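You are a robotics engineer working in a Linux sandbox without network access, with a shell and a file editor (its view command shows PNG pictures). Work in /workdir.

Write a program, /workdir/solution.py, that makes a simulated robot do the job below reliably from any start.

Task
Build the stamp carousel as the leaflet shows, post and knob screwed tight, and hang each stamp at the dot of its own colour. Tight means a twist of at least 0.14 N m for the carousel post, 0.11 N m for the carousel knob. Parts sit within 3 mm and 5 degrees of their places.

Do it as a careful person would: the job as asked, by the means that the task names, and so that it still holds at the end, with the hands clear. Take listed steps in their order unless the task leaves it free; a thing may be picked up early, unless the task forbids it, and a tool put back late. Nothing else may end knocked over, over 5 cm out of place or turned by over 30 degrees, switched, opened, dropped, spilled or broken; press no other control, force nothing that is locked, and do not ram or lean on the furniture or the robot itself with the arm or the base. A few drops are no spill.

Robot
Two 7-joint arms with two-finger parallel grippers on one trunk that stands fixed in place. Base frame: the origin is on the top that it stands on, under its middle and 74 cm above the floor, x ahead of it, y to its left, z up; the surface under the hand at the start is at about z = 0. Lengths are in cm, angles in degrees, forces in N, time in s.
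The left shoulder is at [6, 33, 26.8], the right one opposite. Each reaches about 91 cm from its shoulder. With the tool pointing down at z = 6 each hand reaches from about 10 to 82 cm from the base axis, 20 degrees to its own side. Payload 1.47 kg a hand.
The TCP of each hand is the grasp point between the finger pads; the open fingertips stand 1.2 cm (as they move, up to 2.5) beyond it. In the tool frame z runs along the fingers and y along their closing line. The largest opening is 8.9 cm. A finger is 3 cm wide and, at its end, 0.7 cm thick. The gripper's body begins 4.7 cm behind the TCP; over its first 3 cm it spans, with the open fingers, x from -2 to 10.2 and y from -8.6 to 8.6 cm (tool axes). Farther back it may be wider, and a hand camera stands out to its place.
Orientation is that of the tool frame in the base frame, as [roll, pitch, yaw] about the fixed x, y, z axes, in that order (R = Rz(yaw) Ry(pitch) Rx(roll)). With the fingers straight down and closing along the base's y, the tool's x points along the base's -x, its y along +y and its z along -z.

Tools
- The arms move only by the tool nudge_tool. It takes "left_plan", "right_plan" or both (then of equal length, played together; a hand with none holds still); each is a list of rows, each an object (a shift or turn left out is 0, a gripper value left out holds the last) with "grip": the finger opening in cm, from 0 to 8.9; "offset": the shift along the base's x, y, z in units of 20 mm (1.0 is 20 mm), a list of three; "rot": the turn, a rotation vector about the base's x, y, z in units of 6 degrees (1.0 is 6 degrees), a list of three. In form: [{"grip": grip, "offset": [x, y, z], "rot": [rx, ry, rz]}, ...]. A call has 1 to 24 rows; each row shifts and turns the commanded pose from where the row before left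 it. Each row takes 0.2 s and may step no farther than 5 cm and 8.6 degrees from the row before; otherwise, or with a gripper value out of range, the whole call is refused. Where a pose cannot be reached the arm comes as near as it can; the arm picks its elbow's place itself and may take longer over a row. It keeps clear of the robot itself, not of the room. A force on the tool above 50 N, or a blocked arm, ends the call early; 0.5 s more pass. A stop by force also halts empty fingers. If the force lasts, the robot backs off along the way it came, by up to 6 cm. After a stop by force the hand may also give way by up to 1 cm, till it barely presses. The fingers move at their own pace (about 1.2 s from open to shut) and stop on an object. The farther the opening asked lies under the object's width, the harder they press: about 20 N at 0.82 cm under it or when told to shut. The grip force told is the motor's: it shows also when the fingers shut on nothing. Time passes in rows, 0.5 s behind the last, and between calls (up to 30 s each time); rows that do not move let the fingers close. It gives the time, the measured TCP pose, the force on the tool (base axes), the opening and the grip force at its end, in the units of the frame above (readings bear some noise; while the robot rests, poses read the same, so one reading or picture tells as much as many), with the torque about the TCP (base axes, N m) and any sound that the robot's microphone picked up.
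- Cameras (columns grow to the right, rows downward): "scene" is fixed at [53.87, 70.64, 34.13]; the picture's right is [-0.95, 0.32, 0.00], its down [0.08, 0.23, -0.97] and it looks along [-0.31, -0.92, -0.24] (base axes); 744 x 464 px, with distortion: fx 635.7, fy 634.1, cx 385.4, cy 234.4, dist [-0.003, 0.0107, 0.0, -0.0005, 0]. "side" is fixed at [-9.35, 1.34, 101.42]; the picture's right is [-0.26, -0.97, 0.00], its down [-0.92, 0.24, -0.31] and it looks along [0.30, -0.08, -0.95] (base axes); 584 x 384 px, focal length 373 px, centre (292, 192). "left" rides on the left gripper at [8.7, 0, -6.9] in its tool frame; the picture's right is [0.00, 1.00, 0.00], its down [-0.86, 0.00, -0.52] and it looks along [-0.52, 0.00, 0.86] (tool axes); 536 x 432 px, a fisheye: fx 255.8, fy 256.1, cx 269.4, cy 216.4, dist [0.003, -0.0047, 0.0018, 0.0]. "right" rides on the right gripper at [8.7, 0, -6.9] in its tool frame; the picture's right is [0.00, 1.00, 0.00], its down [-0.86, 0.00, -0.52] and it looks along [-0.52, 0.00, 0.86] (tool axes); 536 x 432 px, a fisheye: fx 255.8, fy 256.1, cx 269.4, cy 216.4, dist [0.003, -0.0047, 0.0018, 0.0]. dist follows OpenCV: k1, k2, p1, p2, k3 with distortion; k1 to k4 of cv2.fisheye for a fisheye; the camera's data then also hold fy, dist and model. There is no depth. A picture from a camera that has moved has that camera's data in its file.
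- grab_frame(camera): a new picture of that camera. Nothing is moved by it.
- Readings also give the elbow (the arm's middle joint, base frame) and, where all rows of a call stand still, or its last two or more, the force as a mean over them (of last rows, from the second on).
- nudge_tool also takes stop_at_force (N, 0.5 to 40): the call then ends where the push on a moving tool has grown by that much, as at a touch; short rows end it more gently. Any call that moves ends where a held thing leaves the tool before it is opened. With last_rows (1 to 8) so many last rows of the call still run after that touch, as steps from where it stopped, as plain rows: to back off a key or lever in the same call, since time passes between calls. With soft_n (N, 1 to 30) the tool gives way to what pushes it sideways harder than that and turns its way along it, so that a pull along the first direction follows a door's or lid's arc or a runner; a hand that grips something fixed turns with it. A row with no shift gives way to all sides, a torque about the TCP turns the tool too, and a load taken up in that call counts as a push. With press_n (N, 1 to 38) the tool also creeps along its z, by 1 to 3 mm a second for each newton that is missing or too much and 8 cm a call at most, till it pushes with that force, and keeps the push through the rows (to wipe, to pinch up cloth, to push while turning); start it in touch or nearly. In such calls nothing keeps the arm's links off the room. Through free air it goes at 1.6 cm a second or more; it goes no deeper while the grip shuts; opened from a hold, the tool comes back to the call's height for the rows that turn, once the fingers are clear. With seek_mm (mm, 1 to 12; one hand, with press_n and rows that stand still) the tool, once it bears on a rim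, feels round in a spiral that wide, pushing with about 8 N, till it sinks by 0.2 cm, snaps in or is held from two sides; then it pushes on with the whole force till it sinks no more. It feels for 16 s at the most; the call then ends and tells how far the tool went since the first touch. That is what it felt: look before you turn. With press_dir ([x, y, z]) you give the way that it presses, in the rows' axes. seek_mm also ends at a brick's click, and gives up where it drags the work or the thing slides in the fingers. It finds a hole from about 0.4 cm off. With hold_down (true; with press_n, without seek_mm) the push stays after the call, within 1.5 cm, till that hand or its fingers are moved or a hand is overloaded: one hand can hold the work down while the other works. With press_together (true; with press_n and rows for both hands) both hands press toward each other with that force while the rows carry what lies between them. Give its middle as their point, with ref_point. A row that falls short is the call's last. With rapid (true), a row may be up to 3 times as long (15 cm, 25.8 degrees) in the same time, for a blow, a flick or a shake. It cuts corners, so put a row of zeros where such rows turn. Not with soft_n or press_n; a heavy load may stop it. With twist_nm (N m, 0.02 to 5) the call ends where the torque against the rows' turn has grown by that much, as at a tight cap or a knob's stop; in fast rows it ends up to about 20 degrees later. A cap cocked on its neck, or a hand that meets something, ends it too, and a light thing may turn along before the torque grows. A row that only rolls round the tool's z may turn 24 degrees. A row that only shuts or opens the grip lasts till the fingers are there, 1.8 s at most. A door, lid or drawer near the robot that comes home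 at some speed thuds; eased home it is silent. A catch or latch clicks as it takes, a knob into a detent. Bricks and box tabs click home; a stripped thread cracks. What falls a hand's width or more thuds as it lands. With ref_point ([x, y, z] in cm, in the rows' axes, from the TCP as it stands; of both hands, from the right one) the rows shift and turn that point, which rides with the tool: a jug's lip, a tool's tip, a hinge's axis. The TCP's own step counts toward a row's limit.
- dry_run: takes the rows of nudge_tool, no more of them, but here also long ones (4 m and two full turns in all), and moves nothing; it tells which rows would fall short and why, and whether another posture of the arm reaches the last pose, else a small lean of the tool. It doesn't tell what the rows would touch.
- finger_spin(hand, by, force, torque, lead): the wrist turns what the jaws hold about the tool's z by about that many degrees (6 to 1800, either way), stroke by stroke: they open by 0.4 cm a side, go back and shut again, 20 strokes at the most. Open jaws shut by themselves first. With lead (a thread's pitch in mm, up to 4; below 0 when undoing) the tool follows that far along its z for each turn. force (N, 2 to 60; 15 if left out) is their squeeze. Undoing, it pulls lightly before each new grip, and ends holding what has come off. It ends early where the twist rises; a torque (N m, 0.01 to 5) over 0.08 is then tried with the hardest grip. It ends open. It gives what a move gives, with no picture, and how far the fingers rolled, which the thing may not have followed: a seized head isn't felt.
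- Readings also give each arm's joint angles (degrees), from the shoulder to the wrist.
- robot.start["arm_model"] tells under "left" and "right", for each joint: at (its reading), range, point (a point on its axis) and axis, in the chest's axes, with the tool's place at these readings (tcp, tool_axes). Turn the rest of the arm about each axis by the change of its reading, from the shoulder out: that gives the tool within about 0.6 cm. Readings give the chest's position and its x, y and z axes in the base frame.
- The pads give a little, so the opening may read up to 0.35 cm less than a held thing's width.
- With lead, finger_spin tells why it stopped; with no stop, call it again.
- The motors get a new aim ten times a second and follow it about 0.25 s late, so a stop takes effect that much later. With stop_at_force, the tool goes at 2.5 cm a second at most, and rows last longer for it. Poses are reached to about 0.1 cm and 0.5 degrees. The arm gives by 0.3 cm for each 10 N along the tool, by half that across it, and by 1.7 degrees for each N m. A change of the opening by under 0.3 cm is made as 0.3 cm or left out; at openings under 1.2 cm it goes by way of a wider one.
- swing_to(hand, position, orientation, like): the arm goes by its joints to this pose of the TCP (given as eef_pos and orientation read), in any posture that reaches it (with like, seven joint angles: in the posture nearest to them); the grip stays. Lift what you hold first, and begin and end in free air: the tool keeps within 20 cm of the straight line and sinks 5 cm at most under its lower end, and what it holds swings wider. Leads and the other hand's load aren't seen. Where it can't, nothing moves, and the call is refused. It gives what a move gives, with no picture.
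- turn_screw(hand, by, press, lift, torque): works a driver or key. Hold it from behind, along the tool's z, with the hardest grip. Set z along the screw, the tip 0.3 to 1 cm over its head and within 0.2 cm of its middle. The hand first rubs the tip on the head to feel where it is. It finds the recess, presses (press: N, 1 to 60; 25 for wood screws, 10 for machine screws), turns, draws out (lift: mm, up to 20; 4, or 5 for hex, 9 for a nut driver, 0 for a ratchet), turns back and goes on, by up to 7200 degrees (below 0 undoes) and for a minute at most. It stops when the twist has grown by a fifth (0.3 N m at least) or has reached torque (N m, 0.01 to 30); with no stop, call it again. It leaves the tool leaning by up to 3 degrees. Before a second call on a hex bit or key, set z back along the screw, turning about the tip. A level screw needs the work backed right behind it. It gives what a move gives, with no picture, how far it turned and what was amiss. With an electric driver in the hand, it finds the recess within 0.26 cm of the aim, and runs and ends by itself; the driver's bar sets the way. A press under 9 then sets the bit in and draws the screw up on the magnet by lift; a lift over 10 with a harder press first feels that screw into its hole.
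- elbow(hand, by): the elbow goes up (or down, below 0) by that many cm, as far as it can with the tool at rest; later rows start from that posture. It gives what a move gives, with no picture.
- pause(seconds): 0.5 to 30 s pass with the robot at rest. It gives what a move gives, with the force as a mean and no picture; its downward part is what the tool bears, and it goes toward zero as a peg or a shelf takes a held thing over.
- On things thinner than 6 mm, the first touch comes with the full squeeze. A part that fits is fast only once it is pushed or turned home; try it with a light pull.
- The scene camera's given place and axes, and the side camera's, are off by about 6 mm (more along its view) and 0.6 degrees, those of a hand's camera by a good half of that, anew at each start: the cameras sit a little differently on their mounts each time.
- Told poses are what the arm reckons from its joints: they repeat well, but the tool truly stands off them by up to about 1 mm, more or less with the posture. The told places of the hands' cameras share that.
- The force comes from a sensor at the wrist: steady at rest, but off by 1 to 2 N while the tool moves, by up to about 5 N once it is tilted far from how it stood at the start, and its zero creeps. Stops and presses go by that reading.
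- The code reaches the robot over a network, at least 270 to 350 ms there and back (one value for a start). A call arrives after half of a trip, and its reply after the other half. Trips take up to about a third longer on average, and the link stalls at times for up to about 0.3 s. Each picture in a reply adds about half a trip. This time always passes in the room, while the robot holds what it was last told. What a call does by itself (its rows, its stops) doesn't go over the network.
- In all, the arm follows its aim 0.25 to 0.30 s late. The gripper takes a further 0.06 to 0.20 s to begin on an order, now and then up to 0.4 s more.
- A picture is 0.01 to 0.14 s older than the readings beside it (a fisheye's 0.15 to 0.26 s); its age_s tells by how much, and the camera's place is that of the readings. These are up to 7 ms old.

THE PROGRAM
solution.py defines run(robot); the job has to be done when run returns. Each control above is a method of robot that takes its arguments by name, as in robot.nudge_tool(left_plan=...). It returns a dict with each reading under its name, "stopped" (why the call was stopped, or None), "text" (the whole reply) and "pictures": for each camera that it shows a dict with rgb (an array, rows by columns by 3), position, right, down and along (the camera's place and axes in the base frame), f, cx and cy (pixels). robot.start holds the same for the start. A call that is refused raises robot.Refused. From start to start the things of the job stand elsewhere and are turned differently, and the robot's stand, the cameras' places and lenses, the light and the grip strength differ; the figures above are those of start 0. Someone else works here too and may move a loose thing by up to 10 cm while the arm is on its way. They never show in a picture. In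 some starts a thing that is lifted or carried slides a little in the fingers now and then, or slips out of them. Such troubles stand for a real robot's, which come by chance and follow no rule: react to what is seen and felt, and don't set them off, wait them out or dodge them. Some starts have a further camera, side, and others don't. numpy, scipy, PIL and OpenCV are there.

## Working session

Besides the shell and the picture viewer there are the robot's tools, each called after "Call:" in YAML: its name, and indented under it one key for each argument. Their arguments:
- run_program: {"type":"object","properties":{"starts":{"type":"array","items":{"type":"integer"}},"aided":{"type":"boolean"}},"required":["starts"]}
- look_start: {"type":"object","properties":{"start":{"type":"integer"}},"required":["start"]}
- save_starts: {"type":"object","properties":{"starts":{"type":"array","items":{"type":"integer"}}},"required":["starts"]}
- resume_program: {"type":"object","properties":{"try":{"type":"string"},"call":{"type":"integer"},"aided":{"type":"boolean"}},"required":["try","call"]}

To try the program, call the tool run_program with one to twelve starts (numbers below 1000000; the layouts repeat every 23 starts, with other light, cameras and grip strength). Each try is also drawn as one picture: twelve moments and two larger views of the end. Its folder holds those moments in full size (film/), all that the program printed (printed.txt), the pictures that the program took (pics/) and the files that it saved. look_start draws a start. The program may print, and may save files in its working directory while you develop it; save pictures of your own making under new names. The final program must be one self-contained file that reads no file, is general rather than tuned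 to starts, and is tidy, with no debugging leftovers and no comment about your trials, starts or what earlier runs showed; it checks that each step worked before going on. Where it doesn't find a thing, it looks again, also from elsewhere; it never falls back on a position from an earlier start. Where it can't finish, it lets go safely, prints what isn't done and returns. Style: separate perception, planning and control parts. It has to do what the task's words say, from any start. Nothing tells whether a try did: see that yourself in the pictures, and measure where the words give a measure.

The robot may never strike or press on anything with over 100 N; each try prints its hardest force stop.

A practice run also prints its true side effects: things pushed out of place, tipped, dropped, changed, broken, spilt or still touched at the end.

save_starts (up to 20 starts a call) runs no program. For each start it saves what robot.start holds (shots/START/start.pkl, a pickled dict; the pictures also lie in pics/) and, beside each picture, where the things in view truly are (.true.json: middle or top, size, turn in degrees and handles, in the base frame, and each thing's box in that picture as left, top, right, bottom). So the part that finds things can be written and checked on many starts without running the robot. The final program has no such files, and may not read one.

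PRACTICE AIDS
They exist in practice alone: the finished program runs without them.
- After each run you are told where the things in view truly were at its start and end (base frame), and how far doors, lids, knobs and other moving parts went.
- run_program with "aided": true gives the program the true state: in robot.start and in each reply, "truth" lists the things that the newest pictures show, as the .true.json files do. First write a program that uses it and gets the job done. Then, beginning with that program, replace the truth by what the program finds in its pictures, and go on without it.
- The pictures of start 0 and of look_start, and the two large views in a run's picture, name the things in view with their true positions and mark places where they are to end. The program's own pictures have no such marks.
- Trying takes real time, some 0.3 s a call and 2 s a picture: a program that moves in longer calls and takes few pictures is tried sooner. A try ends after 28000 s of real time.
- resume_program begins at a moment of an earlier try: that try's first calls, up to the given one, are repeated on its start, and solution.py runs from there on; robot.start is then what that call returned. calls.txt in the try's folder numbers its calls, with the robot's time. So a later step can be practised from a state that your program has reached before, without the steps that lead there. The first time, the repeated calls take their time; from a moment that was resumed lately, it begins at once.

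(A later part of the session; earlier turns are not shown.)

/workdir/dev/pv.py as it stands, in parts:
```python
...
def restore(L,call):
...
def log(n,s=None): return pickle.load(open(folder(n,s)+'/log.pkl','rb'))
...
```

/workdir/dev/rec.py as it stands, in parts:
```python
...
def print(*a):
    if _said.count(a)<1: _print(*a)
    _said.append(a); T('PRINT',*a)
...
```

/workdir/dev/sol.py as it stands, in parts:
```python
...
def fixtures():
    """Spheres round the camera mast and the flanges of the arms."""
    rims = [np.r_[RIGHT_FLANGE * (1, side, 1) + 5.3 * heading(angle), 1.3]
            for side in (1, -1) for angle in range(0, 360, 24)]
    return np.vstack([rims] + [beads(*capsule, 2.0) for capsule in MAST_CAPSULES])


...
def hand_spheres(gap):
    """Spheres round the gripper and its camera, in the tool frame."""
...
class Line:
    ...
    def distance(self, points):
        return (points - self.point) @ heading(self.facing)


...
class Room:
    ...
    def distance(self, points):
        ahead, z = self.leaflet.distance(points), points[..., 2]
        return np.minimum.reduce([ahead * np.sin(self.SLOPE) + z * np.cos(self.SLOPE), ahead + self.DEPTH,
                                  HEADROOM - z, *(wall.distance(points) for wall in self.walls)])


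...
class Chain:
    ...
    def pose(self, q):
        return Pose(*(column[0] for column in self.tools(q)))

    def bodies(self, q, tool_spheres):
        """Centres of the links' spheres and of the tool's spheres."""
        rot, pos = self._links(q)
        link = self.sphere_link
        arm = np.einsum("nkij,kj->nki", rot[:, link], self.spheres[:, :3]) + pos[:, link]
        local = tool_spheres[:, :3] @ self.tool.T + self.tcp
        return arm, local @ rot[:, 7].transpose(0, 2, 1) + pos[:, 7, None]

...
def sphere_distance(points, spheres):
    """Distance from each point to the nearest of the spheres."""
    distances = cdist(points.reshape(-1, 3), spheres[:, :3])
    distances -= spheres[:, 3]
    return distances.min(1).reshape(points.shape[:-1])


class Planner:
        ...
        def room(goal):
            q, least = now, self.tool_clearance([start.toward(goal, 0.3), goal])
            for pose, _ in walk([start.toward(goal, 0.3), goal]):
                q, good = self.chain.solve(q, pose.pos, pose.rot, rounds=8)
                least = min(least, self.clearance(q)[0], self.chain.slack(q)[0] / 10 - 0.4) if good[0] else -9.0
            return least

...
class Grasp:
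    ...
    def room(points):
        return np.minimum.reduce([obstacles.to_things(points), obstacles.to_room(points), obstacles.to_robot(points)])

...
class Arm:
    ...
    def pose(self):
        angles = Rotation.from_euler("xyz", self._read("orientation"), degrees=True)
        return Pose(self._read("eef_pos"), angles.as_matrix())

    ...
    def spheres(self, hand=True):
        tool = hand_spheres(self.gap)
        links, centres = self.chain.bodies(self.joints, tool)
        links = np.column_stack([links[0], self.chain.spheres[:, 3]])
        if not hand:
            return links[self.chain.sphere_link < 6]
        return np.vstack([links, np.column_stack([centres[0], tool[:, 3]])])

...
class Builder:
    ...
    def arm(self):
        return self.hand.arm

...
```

```bash
cd /workdir && ls runs | tail -20; sed -n 205,216p runs/048_start116/calls.txt | cut -c1-600; cat runs/048_start116/printed.txt; cat dev/t_116.py; cat src/12_robot.py src/22_room.py
```

```text
047_start89
047_start93
047_start94
047_start95
047_start96
047_start97
047_start99
048_start113
048_start114
048_start115
048_start116
048_start117
048_start118
048_start119
048_start120
048_start121
048_start122
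049_start116
050_start118
051_start116
205 526.7 s pause
206 527.1 s grab_frame
207 528.5 s nudge_tool
208 531.0 s nudge_tool
209 532.7 s nudge_tool
210 536.7 s nudge_tool
211 539.3 s swing_to
212 540.7 s swing_to
213 543.5 s swing_to
214 544.9 s pause
215 545.2 s grab_frame
216 549.2 s nudge_tool
Trying to hang the purple stamp: a swing ended early: stopped (right hand): the arm was blocked (forearm on something outside); the commanded pose is now the measured one.
Trying to hang the purple stamp: a swing ended early: stopped (right hand): the arm was blocked (forearm on something outside); the commanded pose is now the measured one.
Trying to hang the purple stamp: the purple stamp hangs off its place.
The carousel is built and all stamps hang.
from pv import *
L=log(47,93)
for i in range(204,209): n,k,c=L['calls'][i-1]; print(i,n,np.round(k.get('like',0)),np.round(k.get('position',0),1),c.get('right_joint angles'))
b=restore(L,200); h=b.hand; P=BY['purple stamp']; t=b.bench.things[P]; b.bench.forget(P)
arm=b.arm; arm.reading=L['calls'][202-1][2]; h._load=t.at(arm.pose.inverse()@t.pose); arm.held_width=2.3
arm.reading=dict(L['calls'][204-1][2]); arm.reading['right_joint angles']=[24.9, -55.9, 55.2, 157.6, 25.1, 70.9, 95.5]
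for q in (arm.joints,np.array([34.7, -59.4, 51.8, 161.4, 28.9, 58.5, 51.4])):
  pl=h.planner(arm.gap+SPARE,ease=.4); ch=plan_place(pl,P,h.load.pose,hanging_routes(b.bench,P),q)
  print('clear',h.planner(loaded=True).clearance(q))
  for c,post,_ in ch[:1]:
    for k in range(3):
        way=h.planner(loaded=True).way(q,post); print(round(c,1),[(np.round(w),np.round(arm.chain.pose(w).pos)) for w in way])
X,meta=pickle.load(open('/tmp/sw.pkl','rb'))
for x,m in zip(X,meta):
    if x[0]==2 and m[0][:2]=='04':
        L=pickle.load(open('/workdir/runs/'+m[0]+'/log.pkl','rb')); a=next(c for _,_,c in L['calls'][m[1]-2::-1] if 'right_joint angles' in c)['right_joint angles']
        print(m,np.round(a).astype(int),np.round(L['calls'][m[1]-1][1]['like']).astype(int),x[1:5].round(1))
# Capsules round the links of the left arm, from its shoulder with all joints
# at zero: link, two ends, radius. The right arm is its mirror image.
LINK_CAPSULES = [
    (0, (0, 0, -25), (0, 0, -11), 4.8), (1, (0, 0, -10), (0, 3, -1), 4.9),
    (2, (0, -7, 0), (0, -7, 11.5), 4.9), (2, (0, -3.5, 11.5), (0, 0, 11.5), 4.8),
    (2, (0, 0, 15), (0, 0, 19), 4.8), (3, (1, 0, 22), (5.25, -2.5, 29.3), 4.7),
    (4, (5.25, 7, 29.3), (-2.5, 7, 38.5), 4.7), (4, (-2.5, 3.5, 38.5), (-2.5, 0, 38.5), 4.7),
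    (4, (-2.5, 0, 42), (-2.5, 0, 49), 4.7), (5, (-2.5, 1, 51), (-2.5, 6, 62), 3.9),
    (6, (-2.5, 5, 63.5), (-2.5, -2, 63.5), 4.3), (6, (-6.3, 0, 63.5), (-10.1, 0, 63.5), 4.3),
    (6, (-10.1, 0, 67), (-10.1, 0, 70.5), 4.4)]
MAST_CAPSULES = [((0, 0, 1), (0, 0, 4.5), 5.0), ((0, 0, 11), (-19, 0, 85), 2.3),
                 *(((5.2, y, 10.4), (-8, y, 10.4), 1.5) for y in (-2, 0, 2))]
RIGHT_FLANGE = np.array([6.0, -33.0, 0.0])
HEADROOM = 75.0
TOOL_DOWN = np.diag([-1.0, 1.0, -1.0])
CAMERA_AT = np.array([8.7, 0.0, -6.9])
CAMERA_LEAN = 31.0
HAND_PLAN = Pose(np.zeros(3), np.roll(np.eye(3), 1, 0))


def fixtures():
    """Spheres round the camera mast and the flanges of the arms."""
    rims = [np.r_[RIGHT_FLANGE * (1, side, 1) + 5.3 * heading(angle), 1.3]
            for side in (1, -1) for angle in range(0, 360, 24)]
    return np.vstack([rims] + [beads(*capsule, 2.0) for capsule in MAST_CAPSULES])


def fixed_cameras(pictures):
    """Spheres round those cameras that ride on neither hand."""
    return np.reshape([[*picture["position"], 4.0] for name, picture in pictures.items()
                       if name not in ("left", "right")], (-1, 4))


def keep_out():
    """Spheres round the arms' pedestals into which the robot lets neither hand."""
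    return np.vstack([beads(foot + (x, 0, 1), foot + (x, 0, top), radius, 2.0)
                      for foot in (RIGHT_FLANGE, RIGHT_FLANGE * (1, -1, 1))
                      for x, top, radius in ((0.5, 19, 7.0), (2.1, 7.3, 6.7), (-2.1, 7.3, 6.7))])


def beads(a, b, radius, spacing=3.0):
    """Spheres (x, y, z, radius) that fill a capsule."""
    count = int(np.ceil(norm(np.subtract(b, a)) / spacing)) + 1
    return np.column_stack([np.linspace(a, b, count), np.full(count, radius)])


def fingertip(gap):
    """How far the fingertips stand beyond the TCP at this opening."""
    return np.sqrt(5.5 ** 2 - (gap / 2 - 0.9) ** 2) - 3.0


def hand_spheres(gap):
    """Spheres round the gripper and its camera, in the tool frame."""
    tip, half = fingertip(gap), gap / 2
    side = [(x, half + 0.4, tip - back, 0.5) for x in (-1.1, 0, 1.1) for back in (0.5, 1.6, 2.8)]
    side += [(x, half + 1.2, tip - 4.6, 1.0) for x in (-0.7, 0.7)]
    side += [(0, half + 2.7, tip - 6.1, 1.0), (0, 4.7 + 0.34 * gap, -4.5 - 0.25 * gap, 1.0),
             (0, 3.1, -6.8, 2.3), (0, 2.4, -10, 2.9), (0, 1.5, -13.3, 3.6)]
    middle = [(0, 0, -6.8, 2.3), (0, 0, -10, 2.9), (-4.4, 0, -9.8, 2.1), (-4.4, 0, -11.4, 2.1),
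              (9.2, 0, -8.5, 2.1), (6.8, 0, -10.4, 1.0), (4.8, 0, -11.9, 1.0)]
    return np.vstack([side, np.multiply(side, (1, -1, 1, 1)), middle])


@functools.lru_cache(maxsize=64)
def hand_solids(gap):
    """What the hand hides from its camera, as prisms in the frame HAND_PLAN."""
    tip, half = fingertip(gap), gap / 2 - 0.05
    finger = np.array([(half, tip + 0.1), (half, tip - 4.2), (half + 2.2, tip - 4.2), (half + 1.3, tip - 3.3),
                       (half + 1.2, tip - 1.2), (half + 0.85, tip + 0.1)])
    knuckle = np.array([(half + 0.2, tip - 4.0), (half + 0.2, tip - 6.0), (0.8, -5.5), (7.0, -7.0),
                        (5.7 + 0.36 * gap, -4.1 - 0.25 * gap), (half + 3.4, tip - 5.0), (half + 2.2, tip - 3.8)])
    solids = [Prism("dark", rectangle(11.0, 8.0) - (0, 8.5), -2.4, 2.4)]
    for corners, depth in ((finger, 1.65), (knuckle, 1.6)):
        solids += [Prism("dark", corners * (side, 1), -depth, depth) for side in (1, -1)]
    return solids
@dataclass(frozen=True)
class Line:
    """A straight line on the table: a point on it, and the azimuth of its free side."""
    point: np.ndarray
    facing: float

    def distance(self, points):
        return (points - self.point) @ heading(self.facing)


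@dataclass(frozen=True)
class Room:
    """The wall on the right and the leaflet, which leans back from its lower edge to the rear wall.

    Until the leaflet has been seen, the arms stay behind a fence that leaves just room to look for it.
    """
    SLOPE, DEPTH = np.radians(60.0), 15.0
    FENCE = Line(np.array([47.0, 0.0, 0.0]), 180.0)
    walls: tuple
    leaflet: Line = FENCE

    @staticmethod
    def around(body):
        """The tightest room that the robot could stand in as it does."""
        walls = []
        for facing in (80.0, 100.0):
            reach = (body[:, :3] @ heading(facing) - body[:, 3]).min() - 2.5
            walls.append(Line(reach * heading(facing), facing))
        return Room(tuple(walls))

    def distance(self, points):
        ahead, z = self.leaflet.distance(points), points[..., 2]
        return np.minimum.reduce([ahead * np.sin(self.SLOPE) + z * np.cos(self.SLOPE), ahead + self.DEPTH,
                                  HEADROOM - z, *(wall.distance(points) for wall in self.walls)])


def find_wall(pictures):
    """The nearest long straight edge on the right of the table, or None."""
    cell, depth, frame = 0.25, 60.0, Pose.upright(25.0, -38.0, yaw=-90.0)
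    sideways = np.arange(-27, 27, 0.75)
    points = frame(grid(np.arange(-6, depth + 6, cell), sideways))
    total, count = np.zeros(points.shape[:2]), np.zeros(points.shape[:2])
    for picture in pictures:
        pixels = picture.project(points)
        step = 1.5 * unit(picture.project(points + (0, 0.1, 0)) - pixels)
        near, far = picture.sample(pixels + step), picture.sample(pixels - step)
        contrast = norm(near - far) / (norm(near + far) / 2 + 0.4)
        seen = picture.shows(points)
        total += seen * ndimage.maximum_filter1d(seen * contrast ** 2 / (contrast ** 2 + 0.06 ** 2), 3, 0)
        count += seen
    offsets, angles = np.arange(0, depth, cell), np.arange(-12, 12.1, 0.5)
    rows = np.round((6 + offsets[:, None, None] + np.tan(np.radians(angles))[:, None] * sideways) / cell)
    cells = rows.astype(int).clip(0, len(points) - 1), np.arange(len(sideways))
    score = total[cells].sum(-1) / count[cells].sum(-1).clip(0.4 * len(sideways))
    score -= ndimage.minimum_filter1d(score, int(5 / cell), 0)
    best = score.max(1)
    peaks = (best == ndimage.maximum_filter1d(best, int(4 / cell))) & (best > max(0.3, 0.6 * best.max()))
    if not peaks.any():
        return None
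    first = peaks.argmax()
    return Line(frame((offsets[first], 0, 0)), 90.0 - angles[score[first].argmax()])


def find_leaflet(pictures, wall):
    """The leaflet's lower edge: where its print looks the same from every place. None if nowhere."""
    sideways, upward, _ = np.moveaxis(grid(np.arange(-18, 18, 0.5), np.arange(3, 22, 0.5)), -1, 0)[..., None]
    best, best_agreement = None, 0.6
    for ahead in np.arange(18, 42, 0.5):
        point, seen = wall.point + 36 * heading(wall.facing) + ahead * heading(wall.facing - 90), None
        for facing in wall.facing + 90 + np.array([0, -2, 2, -4, 4]):
            slope = UP * np.sin(Room.SLOPE) - heading(facing) * np.cos(Room.SLOPE)
            points = point + sideways * heading(facing + 90) + upward * slope
            seen = np.array([picture.shows(points) for picture in pictures]) if seen is None else seen
            grey = np.array([picture.sample(picture.project(points)).mean(-1) for picture in pictures])
            detail = ndimage.gaussian_filter(grey, (0, 0.8, 0.8)) - ndimage.gaussian_filter(grey, (0, 3, 3))
            detail = detail.clip(-0.1, 0.1) * seen
            power = (detail ** 2).sum(0)
            agreement = (detail.sum(0) ** 2 - power).sum() / (((seen.sum(0) - 1) * power).sum() + 1.0)
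            if agreement > best_agreement:
                best, best_agreement = Line(point, facing), agreement
    return best
```

```bash
cd /workdir && cat dev/pv.py dev/rec.py dev/resume.py dev/build.py; cat runs/048_start118/printed.txt
```

```text
import sys; sys.path.insert(0,'/workdir/dev')
import pickle,glob,os,time
from cam import hs,vs,truth,start
from sol import *
np.set_printoptions(precision=2,suppress=True,linewidth=200)
class Fake:
    def __init__(s,start): s.start=start
def folder(n,s=None): return sorted(glob.glob(f'/workdir/runs/{n:03d}_start{"*" if s is None else s}'))[0]
def load(d,mount=None,first=True,only=None):
    "pictures of a run; each has .call"
    L=pickle.load(open(d+'/log.pkl','rb')); S=L['start']; mount=mount or Mount()
    r,l=Arm(Fake(S),'right'),Arm(Fake(S),'left'); mast=np.vstack([beads(*c,2.0) for c in MAST_CAPSULES])
    files=[f for f in sorted(glob.glob(d+'/pics/*_right.png'),key=lambda f:int(os.path.basename(f).split('_')[0])) if int(os.path.basename(f).split('_')[0])>0]
    out=[]; k=0
    def add(data,i):
        p=Picture(data,r.pose,r.gap,mount,np.vstack([mast,l.spheres(),r.spheres(False)])); p.call=i; out.append(p)
    if first and 'right' in S.get('pictures',{}): add(S['pictures']['right'],0)
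    for i,(name,kw,c) in enumerate(L['calls'],1):
        if 'right_eef_pos' in c: r.reading=l.reading=c
        if 'right' in c.get('pictures',{}):
            if only is None or only(i): add(dict(c['pictures']['right'],rgb=cv2.imread(files[k])[...,::-1]),i)
            k+=1
    return out,L
def bgr(pic,gain=170): return np.clip(pic.rgb[...,::-1]*gain,0,255).astype(np.uint8)
def draw(pic,things,others=(),zoom=4,size=None,at=None,gain=170,text=None):
    im=bgr(pic,gain)
    tr=[Trace(t,pic,[o for o in list(things)+list(others) if o is not t],3) for t in things]
    px=np.vstack([t.pixels for t in tr]+[np.zeros((0,2))])
    if size is None: c=pic.size/2; size=pic.size
    else: c=pic.project(np.array(at,float)) if at is not None else (px.min(0)+px.max(0))/2 if len(px) else pic.size/2
    size=np.broadcast_to(size,2); o=np.round(c-size/2)
    M=np.array([[zoom,0,-o[0]*zoom],[0,zoom,-o[1]*zoom]],float)
    im=cv2.warpAffine(im,M,tuple(int(a*zoom) for a in size),flags=cv2.INTER_CUBIC)
    for t in tr:
        if not len(t.points): continue
        off,w=t.edges(.8)
        for p,k in zip(t.pixels,w): cv2.circle(im,tuple(int(v) for v in (p-o)*zoom*8),9 if zoom>2 else 5,(0,255,0) if k>.4 else (0,0,255),-1,cv2.LINE_AA,3)
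    if text is not None: cv2.putText(im,str(text),(4,16),0,.55,(0,255,255),2)
    return im
def sheet(ims,n,name='a'): cv2.imwrite(f'/workdir/v/{name}.png',vs([hs(ims[i:i+n]) for i in range(0,len(ims),n)]))
def true_things(s):
    out={}
    for n,t in truth(s).items():
        x,y,_=t['centre']; z=t['foot_top_z'][0]; c=n.split()[0]
        if 'stamp' in n: out[c]=Thing(next(x for x in DISC_OF if x.name.startswith(c)),Pose.upright(x,y,z,t['yaw']-90))
        else:
            sh={'carousel':FOOT,'spacer':SPACER,'large':LARGE_DISC,'small':SMALL_DISC}[c]; out[sh.name]=Thing(sh,Pose.upright(x,y,z,t['yaw']))
    return out
SETS=[(19,s) for s in (0,1,2,3,4,5,6,7,8,9,11)]+[(18,15),(18,18)]
def calibrated(n,s):
    m=Mount(); a,b,c=pickle.load(open('/workdir/dev/cal.pkl','rb'))[s]; m.error=Pose(a,b); P,L=load(folder(n,s),m)
    return P,{k:Thing(t.shape,Pose(*c[k])) for k,t in true_things(s).items()}
BY={s.name:s for s in KIT}
def state_at(L,call):
    "things known at a call (from notes)"
    things={}; mounted=set(); mount=Mount(); st=None
    for n in L['notes']:
        if n[0]>call: break
        if n[1]=='state':
            st=n[3]; things={BY[k]:Thing(BY[k],Pose(p,r),0,l) for k,(p,r,l) in st['bench']['things'].items()}; mount.error=Pose(*st['mount']); mounted={BY[k] for k in st['bench']['mounted']}
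        elif n[1] in('refit','mounted','stock'): things[BY[n[2]]]=Thing(BY[n[2]],Pose(n[3],n[4]))
    return things,mounted,mount,st
def run_pics(n,s=None,calls=None):
    d=folder(n,s); L=pickle.load(open(d+'/log.pkl','rb')); mount=state_at(L,10**9)[2]
    P,L=load(d,mount,False,(lambda i:i in calls) if calls else None)
    for p in P:
        p.load=[Thing(BY[n[2]],Pose(n[3],n[4])) for n in L['notes'] if n[0]==p.call and n[1]=='hand']
    return P,L
def restore(L,call):
    "a Builder (no robot) as it was after that call"
    things,mounted,mount,st=state_at(L,call); b=Builder(Fake(L['start'])); B=b.bench; s=st['bench']
    B.things,B.mounted,B.calibrated=things,mounted,True
    B.room=Room(tuple(Line(*w) for w in s['walls']),Line(*s['leaflet']))
    if s['clutter']: B.clutter=Clutter.__new__(Clutter); vars(B.clutter).update(s['clutter'])
    b.hand=b.right; b.hand.mount.error=mount.error; b.stale=False
    c=next(c for _,_,c in L['calls'][call-1::-1] if 'right_eef_pos' in c); b.arm.reading=b.left.arm.reading=c; b.arm.aim=b.arm.pose
    return b
def log(n,s=None): return pickle.load(open(folder(n,s)+'/log.pkl','rb'))
def bare_pics(n,s,calls,mount=None,gap=4.3):
    "pictures of a run without a log"
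    import json
    d=folder(n,s); C=[int(l.split()[0]) for l in open(d+'/calls.txt') if 'grab_frame' in l]; mount=mount or Mount()
    files=[f for f in sorted(glob.glob(d+'/pics/*.png'),key=lambda f:int(os.path.basename(f).split('_')[0])) if int(os.path.basename(f).split('_')[0])>0]
    cam=Pose(np.array([8.7,0,-6.9]),Rotation.from_matrix(np.array([[0,1,0],[-.855,0,-.519],[-.519,0,.855]]).T).as_matrix())
    body=np.vstack([fixtures(),beads(np.array([6,-33,0.]),np.array([6,-33,26.]),5.0)]); out=[]
    for c,f in zip(C,files):
        if c in calls:
            J=json.load(open(f[:-3]+'json')); told=Pose(np.array(J['position']),Rotation.from_matrix(np.column_stack([J['right'],J['down'],J['along']])).as_matrix())
            p=Picture(dict(J,rgb=cv2.imread(f)[...,::-1]),told@cam.inverse(),gap,mount,body); p.call=c; out.append(p)
    return out
import sys, pickle, time, traceback, io
_LOG=open('trace.txt','w',buffering=1)
def T(*a): _LOG.write('[%d] '%len(REC.calls)+' '.join(str(x) for x in a)+'\n')
_print=print
_said=[]
def print(*a):
    if _said.count(a)<1: _print(*a)
    _said.append(a); T('PRINT',*a)
np.set_printoptions(precision=2,suppress=True,linewidth=200)
LIMIT=1500
class Recorder:
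    def __init__(s, robot):
        s._r=robot; s.start=robot.start; s.Refused=robot.Refused; s.calls=[]; s.notes=[]
    def __getattr__(s,name):
        f=getattr(s._r,name)
        def call(**kw):
            if len(s.calls)>LIMIT: raise RuntimeError('call budget')
            try: r=f(**kw)
            except s.Refused as e:
                s.calls.append((name,kw,{'refused':str(e)})); T('REFUSED',name,str(e)[:120]); raise
            c={k:v for k,v in r.items() if k not in('pictures','text')}; c['pictures']={k:{a:b for a,b in v.items() if a!='rgb'} for k,v in r.get('pictures',{}).items()}
            s.calls.append((name,kw,c))
            if name=='swing_to' and not r.get('stopped') and np.abs(np.array(r[kw['hand']+'_joint angles'])-kw['like']).max()>15: T('DEVIATED',np.round(kw['like']),r[kw['hand']+'_joint angles'])
            if name=='finger_spin' and not r.get('stopped') and r['fingers rolled']<870: T('SPINTEXT',r['text'][-260:].replace('\n',' / '))
            if r.get('stopped') or r.get('heard') or name=='finger_spin' or 'seek_mm' in kw:
                T('  ~',name,'seek' if 'seek_mm' in kw else '',(r.get('stopped') or '')[:70],'heard',r.get('heard'),r.get('right_eef_pos'),r.get('right_contact_force'),{k:v for k,v in c.items() if not k.startswith(('left_','right_','chest','pictures','stopped','truth','heard','right joints','clock'))})
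            return r
        return call
    def save(s): pickle.dump(dict(start=s.start,calls=s.calls,notes=s.notes),open('log.pkl','wb'))
def _spy(cls,name,after=None,before=None):
    f=getattr(cls,name)
    def g(self,*a,**k):
        pre=before(self,*a,**k) if before else None
        r=f(self,*a,**k)
        if after: after(self,r,pre,*a,**k)
        return r
    setattr(cls,name,g)
def _P(p): return '%s y%.1f t%.1f'%(p.pos,p.yaw,p.tilt)
def _note(kind,t): REC.notes.append((len(REC.calls),kind,t.shape.name,t.pose.pos,t.pose.rot))
def _refit(self,r,pre,shape,pics,*a):
    t=self.things[shape]
    if len(pics)<3 or not r: T('refit',shape.name,r,'d',t.pose.pos-pre.pose.pos,'yaw %.1f tilt %.1f sup %.2f paint %.2f lab %.2f'%(wrap(t.pose.yaw-pre.pose.yaw),t.pose.tilt,t.support,paint_match(t,pics,self.others(shape)),t.label)); _note('refit',t)
def _mounted(self,r,pre,shape,pics,*a):
    if shape not in self.things: return
    t=self.things[shape]; d=self.seat(shape).inverse()@t.pose
    T('mounted',shape.name,r,'rel',d(shape.height/2*UP)-shape.height/2*UP,rotvec(d.rot),'sup %.2f paint %.2f'%(t.support,paint_match(t,pics,self.others(shape)))); _note('mounted',t)
_was=lambda self,shape,*a: self.things.get(shape)
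_spy(Bench,'refit',_refit,_was); _spy(Bench,'refit_mounted',_mounted,_was)
def _car(self,r,pre,pics,disc=None):
    d=disc or next((d for d in (SMALL_DISC,LARGE_DISC) if d in self.mounted),None)
    if d: _refit(self,r,pre[d],d,pics)
_spy(Bench,'refit_carousel',_car,lambda self,*a: dict(self.things))
_spy(Bench,'take_stock',lambda self,r,pre,*a: (T('stock: missing',[s.name for s in KIT if s not in self.things],'lying',[t.shape.name for t in self.others() if not t.stands],'changed',[(t.shape.name,_P(t.pose)) for t in self.others() if pre and (t.shape not in pre or pose_distance(t.pose,pre[t.shape].pose)>.5)],'leaflet %.1f'%self.room.leaflet.point[0]),[_note('stock',t) for t in self.others()]),lambda self,*a: dict(self.things))
def _looked(self,pic,pre):
    if self.load:
        d=self.load.pose@pre.pose.inverse(); g=np.array([0,0,PAD_DEPTH])
        T('inhand',self.load.shape.name,'d',d(g)-g,rotvec(d.rot),'sup %.2f'%self.load.support); _note('hand',pic.load[0])
_spy(Hand,'look',_looked,lambda self: self.load)
_spy(Hand,'take',None,lambda self,t,g: T('take',t.shape.name,_P(t.pose),'side %.0f lean %.0f w %.1f exit %d'%(g.pose.yaw,np.degrees(np.arctan2(g.pose.rot[2,0],-g.pose.rot[2,2])),g.width,len(g.exit))))
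_spy(Hand,'release',None,lambda self,t,mounted=False: T('release',t.shape.name,'off',self.held().pose.pos-t.pose.pos,'F',self.arm.force))
_spy(Hand,'lower',lambda self,r,pre,h,st: r and T('lower %.2f'%(self.held().pose.pos[2]-SEAT[self.load.shape]),'xy',(self.held().pose.pos-self.bench.seat(self.load.shape).pos)[:2],'F',self.arm.force))
_spy(Hand,'is_caught',lambda self,r,pre: T('caught',r,[c['right_contact_force'] for n,k,c in REC.calls[-5:] if n=='pause']))
_spy(Builder,'work_with',None,lambda self,h: h is not self.hand and T('work with',h.arm.side))
def _state(b): return dict(bench=b.bench,mount=b.hand.mount,load=b.hand.load,way_out=b.hand.way_out,tight=b.tight,stale=b.stale,aim=b.arm.aim,held=b.arm.held_width)
def _attempt(self,what,*a):
    T('=====',what,'cpu %.0f clock %s'%(time.process_time(),self.arm.reading.get('clock')))
    st=_state(self); st['bench']=dict(vars(self.bench)); st['mount']=self.right.mount.error
    for k in('mount','aim'): st[k]=(st[k].pos,st[k].rot)
    b=st['bench']; st['bench']=dict(things={s.name:(t.pose.pos,t.pose.rot,t.label) for s,t in b['things'].items()},mounted=[s.name for s in b['mounted']],walls=[(w.point,w.facing) for w in b['room'].walls],leaflet=(b['room'].leaflet.point,b['room'].leaflet.facing),clutter=b['clutter'] and vars(b['clutter']))
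    st['load']=st['load'] and (st['load'].shape.name,st['load'].pose.pos,st['load'].pose.rot); st['way_out']=[(p.pos,p.rot) for p in st['way_out']]; st['tight']=[s.name for s in st['tight']]
    REC.notes.append((len(REC.calls),'state',what,st))
_spy(Builder,'attempt',None,_attempt)
_spy(Arm,'unload',lambda self,r,pre,*a: T('  wrench . %.3f F'%r,pre-self.force),lambda self,*a: self.force)
_spy(Builder,'straighten',lambda self,r,pre,s: T('straightened',s.name,r))
import resource
_run=run
def run(robot):
    global REC
    REC=r=Recorder(robot); t=time.process_time()
    try: _run(r)
    except RuntimeError as e: print(e)
    finally: r.save(); T('cpu %.0f s, calls %d, rss %d'%(time.process_time()-t,len(r.calls),resource.getrusage(0).ru_maxrss/1024))
FROM,CALL='/workdir/runs/039_start56',59
def _steps(b):
    b.arm.move(b.arm.aim.shifted(9*UP))
    b.work_with(b.left)
    for k in (7,1,2):
        print(LARGE_DISC.stamps[k].name,b.move_to_free_spot(LARGE_DISC.stamps[k]))
    b.work_with(b.right)
    b.take_stock()
def _run(robot):
    L=pickle.load(open(FROM+'/log.pkl','rb')); BY={s.name:s for s in KIT}
    st=[n for n in L['notes'] if n[1]=='state' and n[0]<=CALL][-1][3]; s=st['bench']
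    robot.start={**L['start'],**robot.start}
    b=Builder(robot); B=b.bench
    B.things={BY[k]:Thing(BY[k],Pose(p,r),0.7,l) for k,(p,r,l) in s['things'].items()}; B.mounted={BY[k] for k in s['mounted']}; B.calibrated=True
    B.room=Room(tuple(Line(*w) for w in s['walls']),Line(*s['leaflet']))
    B.clutter=Clutter.__new__(Clutter); vars(B.clutter).update(s['clutter'])
    b.hand=b.right; b.hand.mount.error=Pose(*st['mount']); b.stale=False; b.tight={BY[k] for k in st['tight']}
    try: _steps(b)
    except Trouble as t: print('STOP',t)
import sys,glob
upto=[a for a in sys.argv[1:] if a.isdigit()]
extra=[a for a in sys.argv[1:] if not a.isdigit()]
parts=[f for f in sorted(glob.glob('/workdir/src/[0-9]*.py')) if not upto or int(f.split('/')[-1][:2])<=int(upto[0])]
text='\n\n'.join(open(f).read().rstrip()+'\n' for f in parts+extra)
compile(text,'solution.py','exec')
open('/workdir/solution.py','w').write(text); open('/workdir/dev/sol.py','w').write('\n\n'.join(open(f).read().rstrip()+'\n' for f in parts))
print(len(text.splitlines()),'lines')
Trying to hang the black stamp: the black stamp hangs off its place.
Trying to hang the black stamp: the brown stamp is no longer in its place.
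Trying to hang the blue stamp: the arm has no free way there.
Trying to hang the white stamp: the white stamp is nowhere to be seen.
Trying to hang the white stamp: the white stamp is nowhere to be seen.
Stopping: not all stamps would go to their places.
Not done: spacer not in place, small disc not in place, knob not in place, white stamp not in place, teal stamp not in place, brown stamp not in place, grey stamp not in place, pink stamp not in place, knob not tight.
```

```bash
cd /workdir && python3 dev/build.py dev/rec.py
```

```text
2663 lines
```

Call:
run_program:
  starts: [116,118]

```text
start 116: the program ran to its end; ended at 1543 s after 642 calls; force stops 0; side effects: none; picture: runs/052_start116/film.png
truly, at the start (base frame, cm): carousel foot middle [31.1, -3.7, 1.4], turned -89.0 degrees; spacer tube middle [43.9, -8.7, 3.1], turned 58.0 degrees; large fork disc middle [40.5, 18.1, 1.1], turned -93.0 degrees; black knob stamp middle [27.9, 16.6, 3.4], turned -80.0 degrees; yellow knob stamp middle [16.9, 21.1, 3.4], turned 117.0 degrees; blue knob stamp middle [23.1, -15.9, 3.4], turned -93.0 degrees; orange knob stamp middle [14.7, -3.5, 3.4], turned -25.0 degrees; white knob stamp middle [6.5, -22.9, 3.4], turned 131.0 degrees; green knob stamp middle [29.0, -14.3, 3.4], turned -79.0 degrees; purple knob stamp middle [15.1, -10.8, 3.4], turned -44.0 degrees; red knob stamp middle [22.6, 24.9, 3.4], turned 76.0 degrees; small fork disc middle [44.6, -22.7, 1.1], turned 94.0 degrees; pink knob stamp middle [32.8, -20.5, 3.1], turned 123.0 degrees; teal knob stamp middle [17.6, 4.1, 3.1], turned -54.0 degrees; brown knob stamp middle [21.8, -29.2, 3.1], turned -129.0 degrees; grey knob stamp middle [9.7, 9.7, 3.1], turned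 -51.0 degrees
truly, at the end (base frame, cm): carousel foot middle [31.1, -3.7, 1.4], turned -89.0 degrees; spacer tube middle [31.0, -3.7, 12.9], turned 26.0 degrees; large fork disc middle [31.1, -3.7, 8.7], turned -84.0 degrees; black knob stamp middle [24.7, -4.4, 6.7], turned -85.0 degrees; yellow knob stamp middle [27.0, -8.7, 6.7], turned -39.0 degrees; blue knob stamp middle [31.8, -10.2, 6.7], turned 5.0 degrees; orange knob stamp middle [36.1, -7.8, 6.7], turned 50.0 degrees; white knob stamp middle [37.5, -3.1, 6.7], turned 98.0 degrees; green knob stamp middle [35.2, 1.3, 6.7], turned 140.0 degrees; purple knob stamp middle [30.5, 2.7, 6.7], turned -173.0 degrees; red knob stamp middle [26.1, 0.4, 6.7], turned -130.0 degrees; small fork disc middle [31.1, -3.7, 17.1], turned -84.0 degrees; pink knob stamp middle [26.5, -4.1, 15.4], turned -84.0 degrees; teal knob stamp middle [31.4, -8.2, 15.4], turned 6.0 degrees; brown knob stamp middle [35.5, -3.3, 15.4], turned 95.0 degrees; grey knob stamp middle [30.6, 0.8, 15.4], turned -174.0 degrees
Trying to hang the purple stamp: a swing ended early: stopped (right hand): the arm was blocked (forearm on something outside); the commanded pose is now the measured one.
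The carousel is built and all stamps hang.

start 118: the program ran to its end; ended at 1711 s after 717 calls; force stops 0; side effects: none; picture: runs/052_start118/film.png
truly, at the start (base frame, cm): carousel foot middle [33.7, -24.8, 1.4], turned -95.0 degrees; spacer tube middle [45.3, -28.1, 4.3], turned -122.0 degrees; large fork disc middle [43.4, -5.6, 1.1], turned -91.0 degrees; black knob stamp middle [26.1, -4.4, 3.4], turned -16.0 degrees; yellow knob stamp middle [14.4, 3.9, 3.4], turned 28.0 degrees; blue knob stamp middle [28.8, -35.9, 3.4], turned -87.0 degrees; orange knob stamp middle [17.3, -18.9, 3.4], turned 129.0 degrees; white knob stamp middle [4.8, -45.2, 3.4], turned -10.0 degrees; green knob stamp middle [21.2, -42.9, 3.4], turned -76.0 degrees; purple knob stamp middle [21.1, -35.4, 3.4], turned 32.0 degrees; red knob stamp middle [23.7, 5.3, 3.4], turned 114.0 degrees; small fork disc middle [44.3, -42.2, 1.1], turned -111.0 degrees; pink knob stamp middle [24.1, -54.0, 3.1], turned 72.0 degrees; teal knob stamp middle [26.7, -14.1, 3.1], turned -103.0 degrees; brown knob stamp middle [29.0, -43.3, 3.1], turned 55.0 degrees; grey knob stamp middle [8.6, -20.7, 3.1], turned 148.0 degrees
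truly, at the end (base frame, cm): carousel foot middle [33.7, -24.8, 1.4], turned -95.0 degrees; spacer tube middle [33.7, -24.8, 12.9], turned -148.0 degrees; large fork disc middle [33.7, -24.8, 8.7], turned -59.0 degrees; black knob stamp middle [28.1, -28.0, 6.7], turned -59.0 degrees; yellow knob stamp middle [32.2, -31.1, 6.7], turned -15.0 degrees; blue knob stamp middle [37.0, -30.4, 6.7], turned 32.0 degrees; orange knob stamp middle [39.9, -26.4, 6.7], turned 76.0 degrees; white knob stamp middle [39.2, -21.5, 6.7], turned 121.0 degrees; green knob stamp middle [35.3, -18.4, 6.7], turned 166.0 degrees; purple knob stamp middle [30.4, -19.2, 6.7], turned -149.0 degrees; red knob stamp middle [27.4, -23.2, 6.7], turned -105.0 degrees; small fork disc middle [33.7, -24.8, 17.1], turned -60.0 degrees; pink knob stamp middle [29.8, -27.1, 15.4], turned -59.0 degrees; teal knob stamp middle [36.0, -28.7, 15.4], turned 30.0 degrees; brown knob stamp middle [37.6, -22.5, 15.4], turned 120.0 degrees; grey knob stamp middle [31.4, -20.9, 15.4], turned -148.0 degrees
Trying to hang the white stamp: the arm has no free way there.
Trying to hang the orange stamp: the orange stamp hangs off its place.
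Trying to put the small disc on: the fingers did not find the small disc.
The carousel is built and all stamps hang.
```

```bash
cd /workdir/dev && grep -n -B12 -A6 "blocked" ../runs/052_start116/trace.txt | cut -c1-220 | head -50; cat > t_116b.py <<'E'
from pv import *
L=log(52,116)
k0=[i for i,(n,k,c) in enumerate(L['calls'],1) if 'blocked' in (c.get('stopped') or '')][0]
for i in range(k0-8,k0+4):
    n,k,c=L['calls'][i-1]; print(i,n,np.round(k.get('like',0),1),np.round(k.get('position',0),1),c.get('right_joint angles'),c.get('right_eef_pos'),c.get('right_elbow'),c.get('clock'))
b=restore(L,k0-1); h=b.hand; arm=b.arm
print(b.bench.room)
a=arm.joints; like=np.array(L['calls'][k0-1][1]['like']); q=np.array(L['calls'][k0-1][2]['right_joint angles'])
def wall(q):
    A,T=arm.chain.bodies(q,hand_spheres(2.3)); d=b.bench.room.walls[0].distance(A)-arm.chain.spheres[:,3]
    return d.min(1),arm.chain.sphere_link[d.argmin(1)],d.argmin(1)
print(wall(np.linspace(a,like,11))); print(wall(np.linspace(a,q,5)))
print((q-a)/(like-a))
print(L['calls'][k0-1][2])
E
python3 t_116b.py
```

```text
56-[177] ===== hang the blue stamp cpu 50 clock 474.8
57-[181] refit blue stamp True d [-0.06  0.    0.  ] yaw -0.4 tilt 0.0 sup 0.78 paint 1.00 lab 0.40
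58-[184] refit blue stamp True d [ 0.01 -0.    0.  ] yaw -0.3 tilt 0.0 sup 0.77 paint 1.07 lab 0.71
59-[184] take blue stamp [ 23.02 -15.93   0.  ] y177.1 t0.0 side 165 lean 0 w 2.2 exit 1
60-[192] inhand blue stamp d [ 0.    0.01 -0.07] [0.07 0.03 0.09] sup 0.64
61-[192] refit large disc True d [ 0.07 -0.03  0.03] yaw 0.1 tilt 0.3 sup 0.61 paint 1.04 lab 0.00
62-[195] release blue stamp off [0.13 0.05 0.03] F [ 0.   0.1 -0.4]
63-[199] refit large disc True d [ 0.    0.06 -0.04] yaw 0.6 tilt 0.3 sup 0.62 paint 1.04 lab 0.00
64-[199] mounted blue stamp True rel [-0.05  0.03 -0.  ] [-0.44  0.34  0.1 ] sup 0.73 paint 1.08
65-[199] ===== hang the purple stamp cpu 53 clock 515.1
66-[202] refit purple stamp True d [ 0.03 -0.02  0.  ] yaw -0.3 tilt 0.0 sup 0.59 paint 1.07 lab 0.85
67-[202] take purple stamp [ 15.06 -10.82   0.  ] y-134.0 t0.0 side 90 lean 20 w 2.2 exit 1
68:[207]   ~ swing_to  stopped (right hand): the arm was blocked (forearm on something outsid heard None [14.19, -6.11, 17.57] [0.0, 0.3, -0.5] {'the right forearm leant on something, up to 23 N': '', 'stops so far': 1}
69:[207] PRINT Trying to hang the purple stamp: a swing ended early: stopped (right hand): the arm was blocked (forearm on something outside); the commanded pose is now the measured one.
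70:[208]   ~ swing_to  stopped (right hand): the arm was blocked (forearm on something outsid heard None [14.31, -6.04, 17.58] [-0.1, 0.4, -0.5] {'the right forearm leant on something, up to 47 N': '', 'hardest press of 
71:[208] PRINT Trying to hang the purple stamp: a swing ended early: stopped (right hand): the arm was blocked (forearm on something outside); the commanded pose is now the measured one.
72-[211] inhand purple stamp d [ 0.05 -0.03 -0.13] [ 0.98 -0.88 -1.74] sup 0.60
73-[213]   ~ nudge_tool  stopped in row 22 (right hand): the force on the tool changed by as mu heard None [37.9, 16.23, 7.93] [0.1, 0.6, 0.0] {'hardest press of base, trunk or arm so far': '47 N', 'stops so far': 2}
74-[213] release purple stamp off [0.04 0.11 0.17] F [0.1 0.6 0. ]
75-[218] refit purple stamp True d [-0.04  0.18  0.  ] yaw -1.3 tilt 0.0 sup 0.58 paint 1.06 lab 1.16
76-[218] take purple stamp [37.96 16.43  0.  ] y-46.3 t0.0 side 15 lean 0 w 2.2 exit 1
77-[225] inhand purple stamp d [-0.   -0.   -0.01] [0.12 0.44 0.39] sup 0.55
199 grab_frame 0 0 None None None None
200 swing_to [ 22.  -54.7  64.5 158.2  31.9  66.7  96.1] [13.7 -9.6 12.4] [22.4, -54.1, 64.1, 158.2, 31.3, 66.4, 96.6] [13.78, -9.56, 12.39] [-16.5, -37.2, 45.89] 521.8
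201 pause 0 0 [22.3, -54.0, 64.1, 158.2, 31.3, 66.4, 96.5] [13.78, -9.54, 12.41] [-16.49, -37.09, 45.9] 523.2
202 grab_frame 0 0 None None None None
203 nudge_tool 0 0 [21.8, -53.1, 65.8, 159.5, 32.4, 64.1, 96.8] [14.04, -9.87, 11.3] [-16.31, -36.8, 46.1] 525.0
204 nudge_tool 0 0 [19.1, -49.0, 71.6, 162.9, 35.6, 56.1, 96.3] [14.92, -10.73, 7.94] [-15.51, -35.19, 47.28] 527.5
205 nudge_tool 0 0 [19.2, -49.1, 71.6, 163.0, 35.6, 56.1, 96.3] [14.93, -10.76, 7.92] [-15.51, -35.19, 47.28] 528.9
206 nudge_tool 0 0 [23.4, -57.6, 56.4, 157.3, 26.8, 71.9, 93.9] [14.95, -10.7, 15.75] [-17.0, -38.19, 45.01] 532.9
207 swing_to [  15.9   15.8   40.   111.8    4.2   70.3 -136.7] [29.4  6.  16.2] [34.0, -60.7, 52.3, 161.2, 30.3, 59.3, 49.2] [14.19, -6.11, 17.57] [-16.18, -42.98, 43.88] 535.5
208 swing_to [  22.4   14.6   32.7  111.8    6.4   70.5 -138.4] [29.4  6.  16.2] [34.1, -60.6, 52.3, 161.3, 30.1, 58.9, 48.4] [14.31, -6.04, 17.58] [-16.2, -43.01, 44.01] 536.9
209 swing_to [ 34.3  16.4  24.5 116.5 -21.5  30.5  28.6] [37.9 16.1 15.9] [34.7, 16.4, 24.1, 116.4, -21.7, 30.4, 29.0] [37.94, 16.22, 15.89] [15.4, -23.9, 53.62] 540.1
210 pause 0 0 [34.7, 16.3, 24.2, 116.5, -21.6, 30.5, 29.0] [37.87, 16.2, 15.93] [15.31, -23.9, 53.59] 541.4
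Room(walls=(Line(point=array([ 25.  , -45.75,   0.  ]), facing=np.float64(95.0)),), leaflet=Line(point=array([53.74, -7.1 ,  0.  ]), facing=np.float64(183.0)))
(array([3.79, 4.75, 5.71, 6.47, 6.55, 6.54, 6.54, 6.53, 6.52, 6.51, 6.5 ]), array([4, 4, 4, 2, 1, 1, 1, 1, 1, 1, 1]), array([26, 26, 26, 21, 10, 10, 10, 10, 10, 10, 10]))
(array([ 3.79,  2.65,  1.51,  0.36, -0.78]), array([4, 4, 4, 4, 4]), array([26, 26, 26, 26, 26]))
[-1.41 -0.04  0.25 -0.09 -0.15  7.75  0.19]
{'stopped': 'stopped (right hand): the arm was blocked (forearm on something outside); the commanded pose is now the measured one', 'clock': 535.5, 'left_eef_pos': [11.97, 68.0, 37.95], 'left_orientation': [179.9, 0.2, -180.0], 'left_contact_force': [-0.5, 0.1, -0.4], 'left_moment': [-0.02, -0.08, -0.01], 'left_finger_gap': 8.88, 'left_finger_force': 0.1, 'left_joint angles': [-4.6, -44.2, -46.9, 112.3, -31.0, 99.5, 132.0], 'left_elbow': [-12.12, 35.41, 50.31], 'right_eef_pos': [14.19, -6.11, 17.57], 'right_orientation': [179.7, -19.9, 6.8], 'right_contact_force': [0.0, 0.3, -0.5], 'right_moment': [-0.03, -0.03, -0.01], 'right_finger_gap': 2.27, 'right_finger_force': 23.8, 'right_joint angles': [34.0, -60.7, 52.3, 161.2, 30.3, 59.3, 49.2], 'right_elbow': [-16.18, -42.98, 43.88], 'the right forearm leant on something, up to 23 N': '', 'chest position': [-0.0, -0.01, 26.79], 'chest axes': [[1.0, 0.0, 0.0001], [0.0, 1.0, -0.0001], [-0.0001, 0.0001, 1.0]], 'stops so far': 1, 'stopped (right hand)': 'the arm was blocked (forearm on something outside); the commanded pose is now the measured one', 'pictures': {}}
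```

```bash
cd /workdir/dev && cat >> t_116b.py <<'E'
print('----')
for i in (206,207,208): print(L['calls'][i-1][2]['right_orientation'], L['calls'][i-1][1].get('orientation'))
tool=hand_spheres(2.3); link=arm.chain.sphere_link; r=arm.chain.spheres[:,3]
for f in np.linspace(0,1,21):
    qq=a+f*(like-a); A,T=arm.chain.bodies(qq,tool); p=arm.chain.pose(qq)
    dm=(sphere_distance(T[0],fixtures())-tool[:,3]); dl=(sphere_distance(T[0],b.left.arm.spheres())-tool[:,3]).min()
    own=(sphere_distance(T[0],np.column_stack([A[0],r])[link<=4])-tool[:,3])
    am=(sphere_distance(A[0][link>=2],fixtures())-r[link>=2])
    print('%.2f'%f,p.pos,np.round(p.angles),'mast %.1f(%d) left %.1f own %.1f(%d) arm-mast %.1f'%(dm.min(),dm.argmin(),dl,own.min(),own.argmin(),am.min()))
print(L['calls'][207][2])
E
python3 t_116b.py | sed -n '/----/,$p'; cat t_sw3.py
```

```text
----
[180.0, -19.9, -44.1] None
[179.7, -19.9, 6.8] [179.99999999999997, -19.999999999999982, -169.21232151787137]
[179.5, -20.3, 7.8] [179.99999999999594, -19.999999999997847, -169.21232151787063]
0.00 [ 14.92 -10.73  15.75] [-180.  -20.  -44.] mast 9.0(35) left 24.3 own 10.1(12) arm-mast 6.6
0.05 [14.53 -9.62 16.14] [175. -18. -30.] mast 8.4(35) left 23.4 own 10.4(12) arm-mast 6.5
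0.10 [14.25 -8.51 16.55] [171. -14. -17.] mast 8.2(35) left 22.2 own 11.0(12) arm-mast 6.5
0.15 [14.09 -7.4  16.99] [168. -10.  -5.] mast 8.2(16) left 21.2 own 12.1(12) arm-mast 6.7
0.20 [14.05 -6.31 17.43] [167.  -5.   7.] mast 7.7(16) left 20.2 own 13.6(12) arm-mast 7.2
0.25 [14.14 -5.22 17.87] [167.  -1.  19.] mast 7.5(16) left 19.4 own 15.3(12) arm-mast 7.9
0.30 [14.36 -4.16 18.29] [168.   3.  31.] mast 7.6(16) left 18.8 own 16.0(34) arm-mast 8.8
0.35 [14.71 -3.11 18.69] [171.   7.  43.] mast 8.0(16) left 18.3 own 16.7(34) arm-mast 9.8
0.40 [15.2  -2.09 19.04] [174.   9.  55.] mast 8.5(16) left 16.6 own 17.5(34) arm-mast 11.1
0.45 [15.81 -1.1  19.35] [178.  10.  67.] mast 9.2(16) left 14.6 own 18.0(35) arm-mast 12.5
0.50 [16.56 -0.15 19.6 ] [-178.   10.   80.] mast 10.1(16) left 13.0 own 18.1(31) arm-mast 14.0
0.55 [17.42  0.76 19.77] [-174.    9.   91.] mast 10.8(22) left 11.7 own 17.8(31) arm-mast 15.7
0.60 [18.41  1.62 19.85] [-171.    7.  103.] mast 11.5(22) left 10.9 own 17.7(31) arm-mast 17.2
0.65 [19.51  2.43 19.83] [-169.    4.  114.] mast 12.4(22) left 10.6 own 17.5(31) arm-mast 18.7
0.70 [20.7   3.17 19.71] [-167.   -0.  125.] mast 13.4(22) left 10.7 own 17.4(31) arm-mast 20.2
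0.75 [21.99  3.84 19.47] [-167.   -4.  136.] mast 14.5(22) left 11.3 own 17.3(31) arm-mast 20.2
0.80 [23.36  4.44 19.1 ] [-167.   -8.  147.] mast 15.6(22) left 12.4 own 17.3(31) arm-mast 20.2
0.85 [24.8   4.96 18.6 ] [-169.  -12.  157.] mast 16.9(22) left 13.8 own 17.4(31) arm-mast 20.2
0.90 [26.3   5.4  17.95] [-172.  -16.  168.] mast 18.3(22) left 15.7 own 17.4(31) arm-mast 20.2
0.95 [27.83  5.74 17.17] [-176.  -18.  179.] mast 19.7(22) left 17.8 own 17.6(31) arm-mast 20.2
1.00 [29.39  5.99 16.23] [ 180.  -20. -169.] mast 21.2(6) left 20.2 own 17.7(31) arm-mast 20.2
{'stopped': 'stopped (right hand): the arm was blocked (forearm on something outside); the commanded pose is now the measured one', 'clock': 536.9, 'left_eef_pos': [11.96, 68.0, 37.95], 'left_orientation': [179.9, 0.2, -180.0], 'left_contact_force': [-0.3, 0.2, -0.3], 'left_moment': [-0.02, -0.05, 0.0], 'left_finger_gap': 8.88, 'left_finger_force': 0.0, 'left_joint angles': [-4.6, -44.2, -46.9, 112.3, -31.0, 99.5, 132.0], 'left_elbow': [-12.12, 35.41, 50.31], 'right_eef_pos': [14.31, -6.04, 17.58], 'right_orientation': [179.5, -20.3, 7.8], 'right_contact_force': [-0.1, 0.4, -0.5], 'right_moment': [-0.04, -0.03, 0.0], 'right_finger_gap': 2.27, 'right_finger_force': 24.1, 'right_joint angles': [34.1, -60.6, 52.3, 161.3, 30.1, 58.9, 48.4], 'right_elbow': [-16.2, -43.01, 44.01], 'the right forearm leant on something, up to 47 N': '', 'chest position': [-0.0, -0.01, 26.79], 'chest axes': [[1.0, 0.0, 0.0001], [0.0, 1.0, -0.0001], [-0.0001, 0.0001, 1.0]], 'hardest press of base, trunk or arm so far': '47 N', 'stops so far': 2, 'stopped (right hand)': 'the arm was blocked (forearm on something outside); the commanded pose is now the measured one', 'pictures': {}}
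from pv import *
rows=[]; meta=[]
for d in sorted(glob.glob('/workdir/runs/03[3-9]*')+glob.glob('/workdir/runs/04*')):
    if not os.path.exists(d+'/log.pkl'): continue
    L=pickle.load(open(d+'/log.pkl','rb'))
    if 'arm_model' not in L['start']: continue
    A=Arm(Fake(L['start']),'right'); K=A.chain; link=K.sphere_link; R=K.spheres[:,3]; F=np.vstack([beads(*c_,2.0) for c_ in MAST_CAPSULES])
    for i,(n,k,c) in enumerate(L['calls'],1):
        if n=='swing_to' and k['hand']=='right' and 'left the' not in (c.get('stopped') or ''):
            a,b=A.joints,np.array(k['like']); bad=2 if 'refused' in c else 0; T=hand_spheres(A.gap)
            if not bad: bad=int(norm(K.bodies(np.array(c['right_joint angles']),T)[0]-K.bodies(b,T)[0]).max()>3)
            Q=np.linspace(a,b,12); arm,tool=K.bodies(Q,T)
            def D(p,r,q,s): return (norm(p[:,:,None]-q[:,None])-r[:,None]-s).min()
            g=lambda m:(arm[:,m],R[m]); P,Rr=K.tools(Q); e=P[-1]-P[0]; t=((P-P[0])@e/(e@e+1e-9)).clip(0,1)
            rows.append([bad,D(*g(link<=2),tool,T[:,3]),D(*g(link<=2),*g(link>=5)),D(*g(link>=2),F[None,:,:3],F[:,3]),D(tool,T[:,3],F[None,:,:3],F[:,3]),
               norm(P-P[0]-t[:,None]*e).max(),min(P[0,2],P[-1,2])-P[:,2].min(),norm(e),joint_distance(a,b),*np.abs(a-b),Q[:,3].max()]); meta.append((d.split('/')[-1],i))
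        if 'right_joint angles' in c: A.reading=c
X=np.array(rows); pickle.dump((X,meta),open('/tmp/sw.pkl','wb'))
np.set_printoptions(precision=0,formatter={'float':lambda v:'%5.1f'%v if abs(v)<20 else '%5.0f'%v})
print('bad h-02 56-02 mast h-mast bow sag len jd  dq1..7 q4'); G=X[X[:,0]==0]; print(len(G))
for p in (0,1,50,90,99,100): print('%18s'%p,np.percentile(G,p,axis=0))
for x,m in zip(X,meta):
    if x[0]: print('%13s %4d'%m,x)
```

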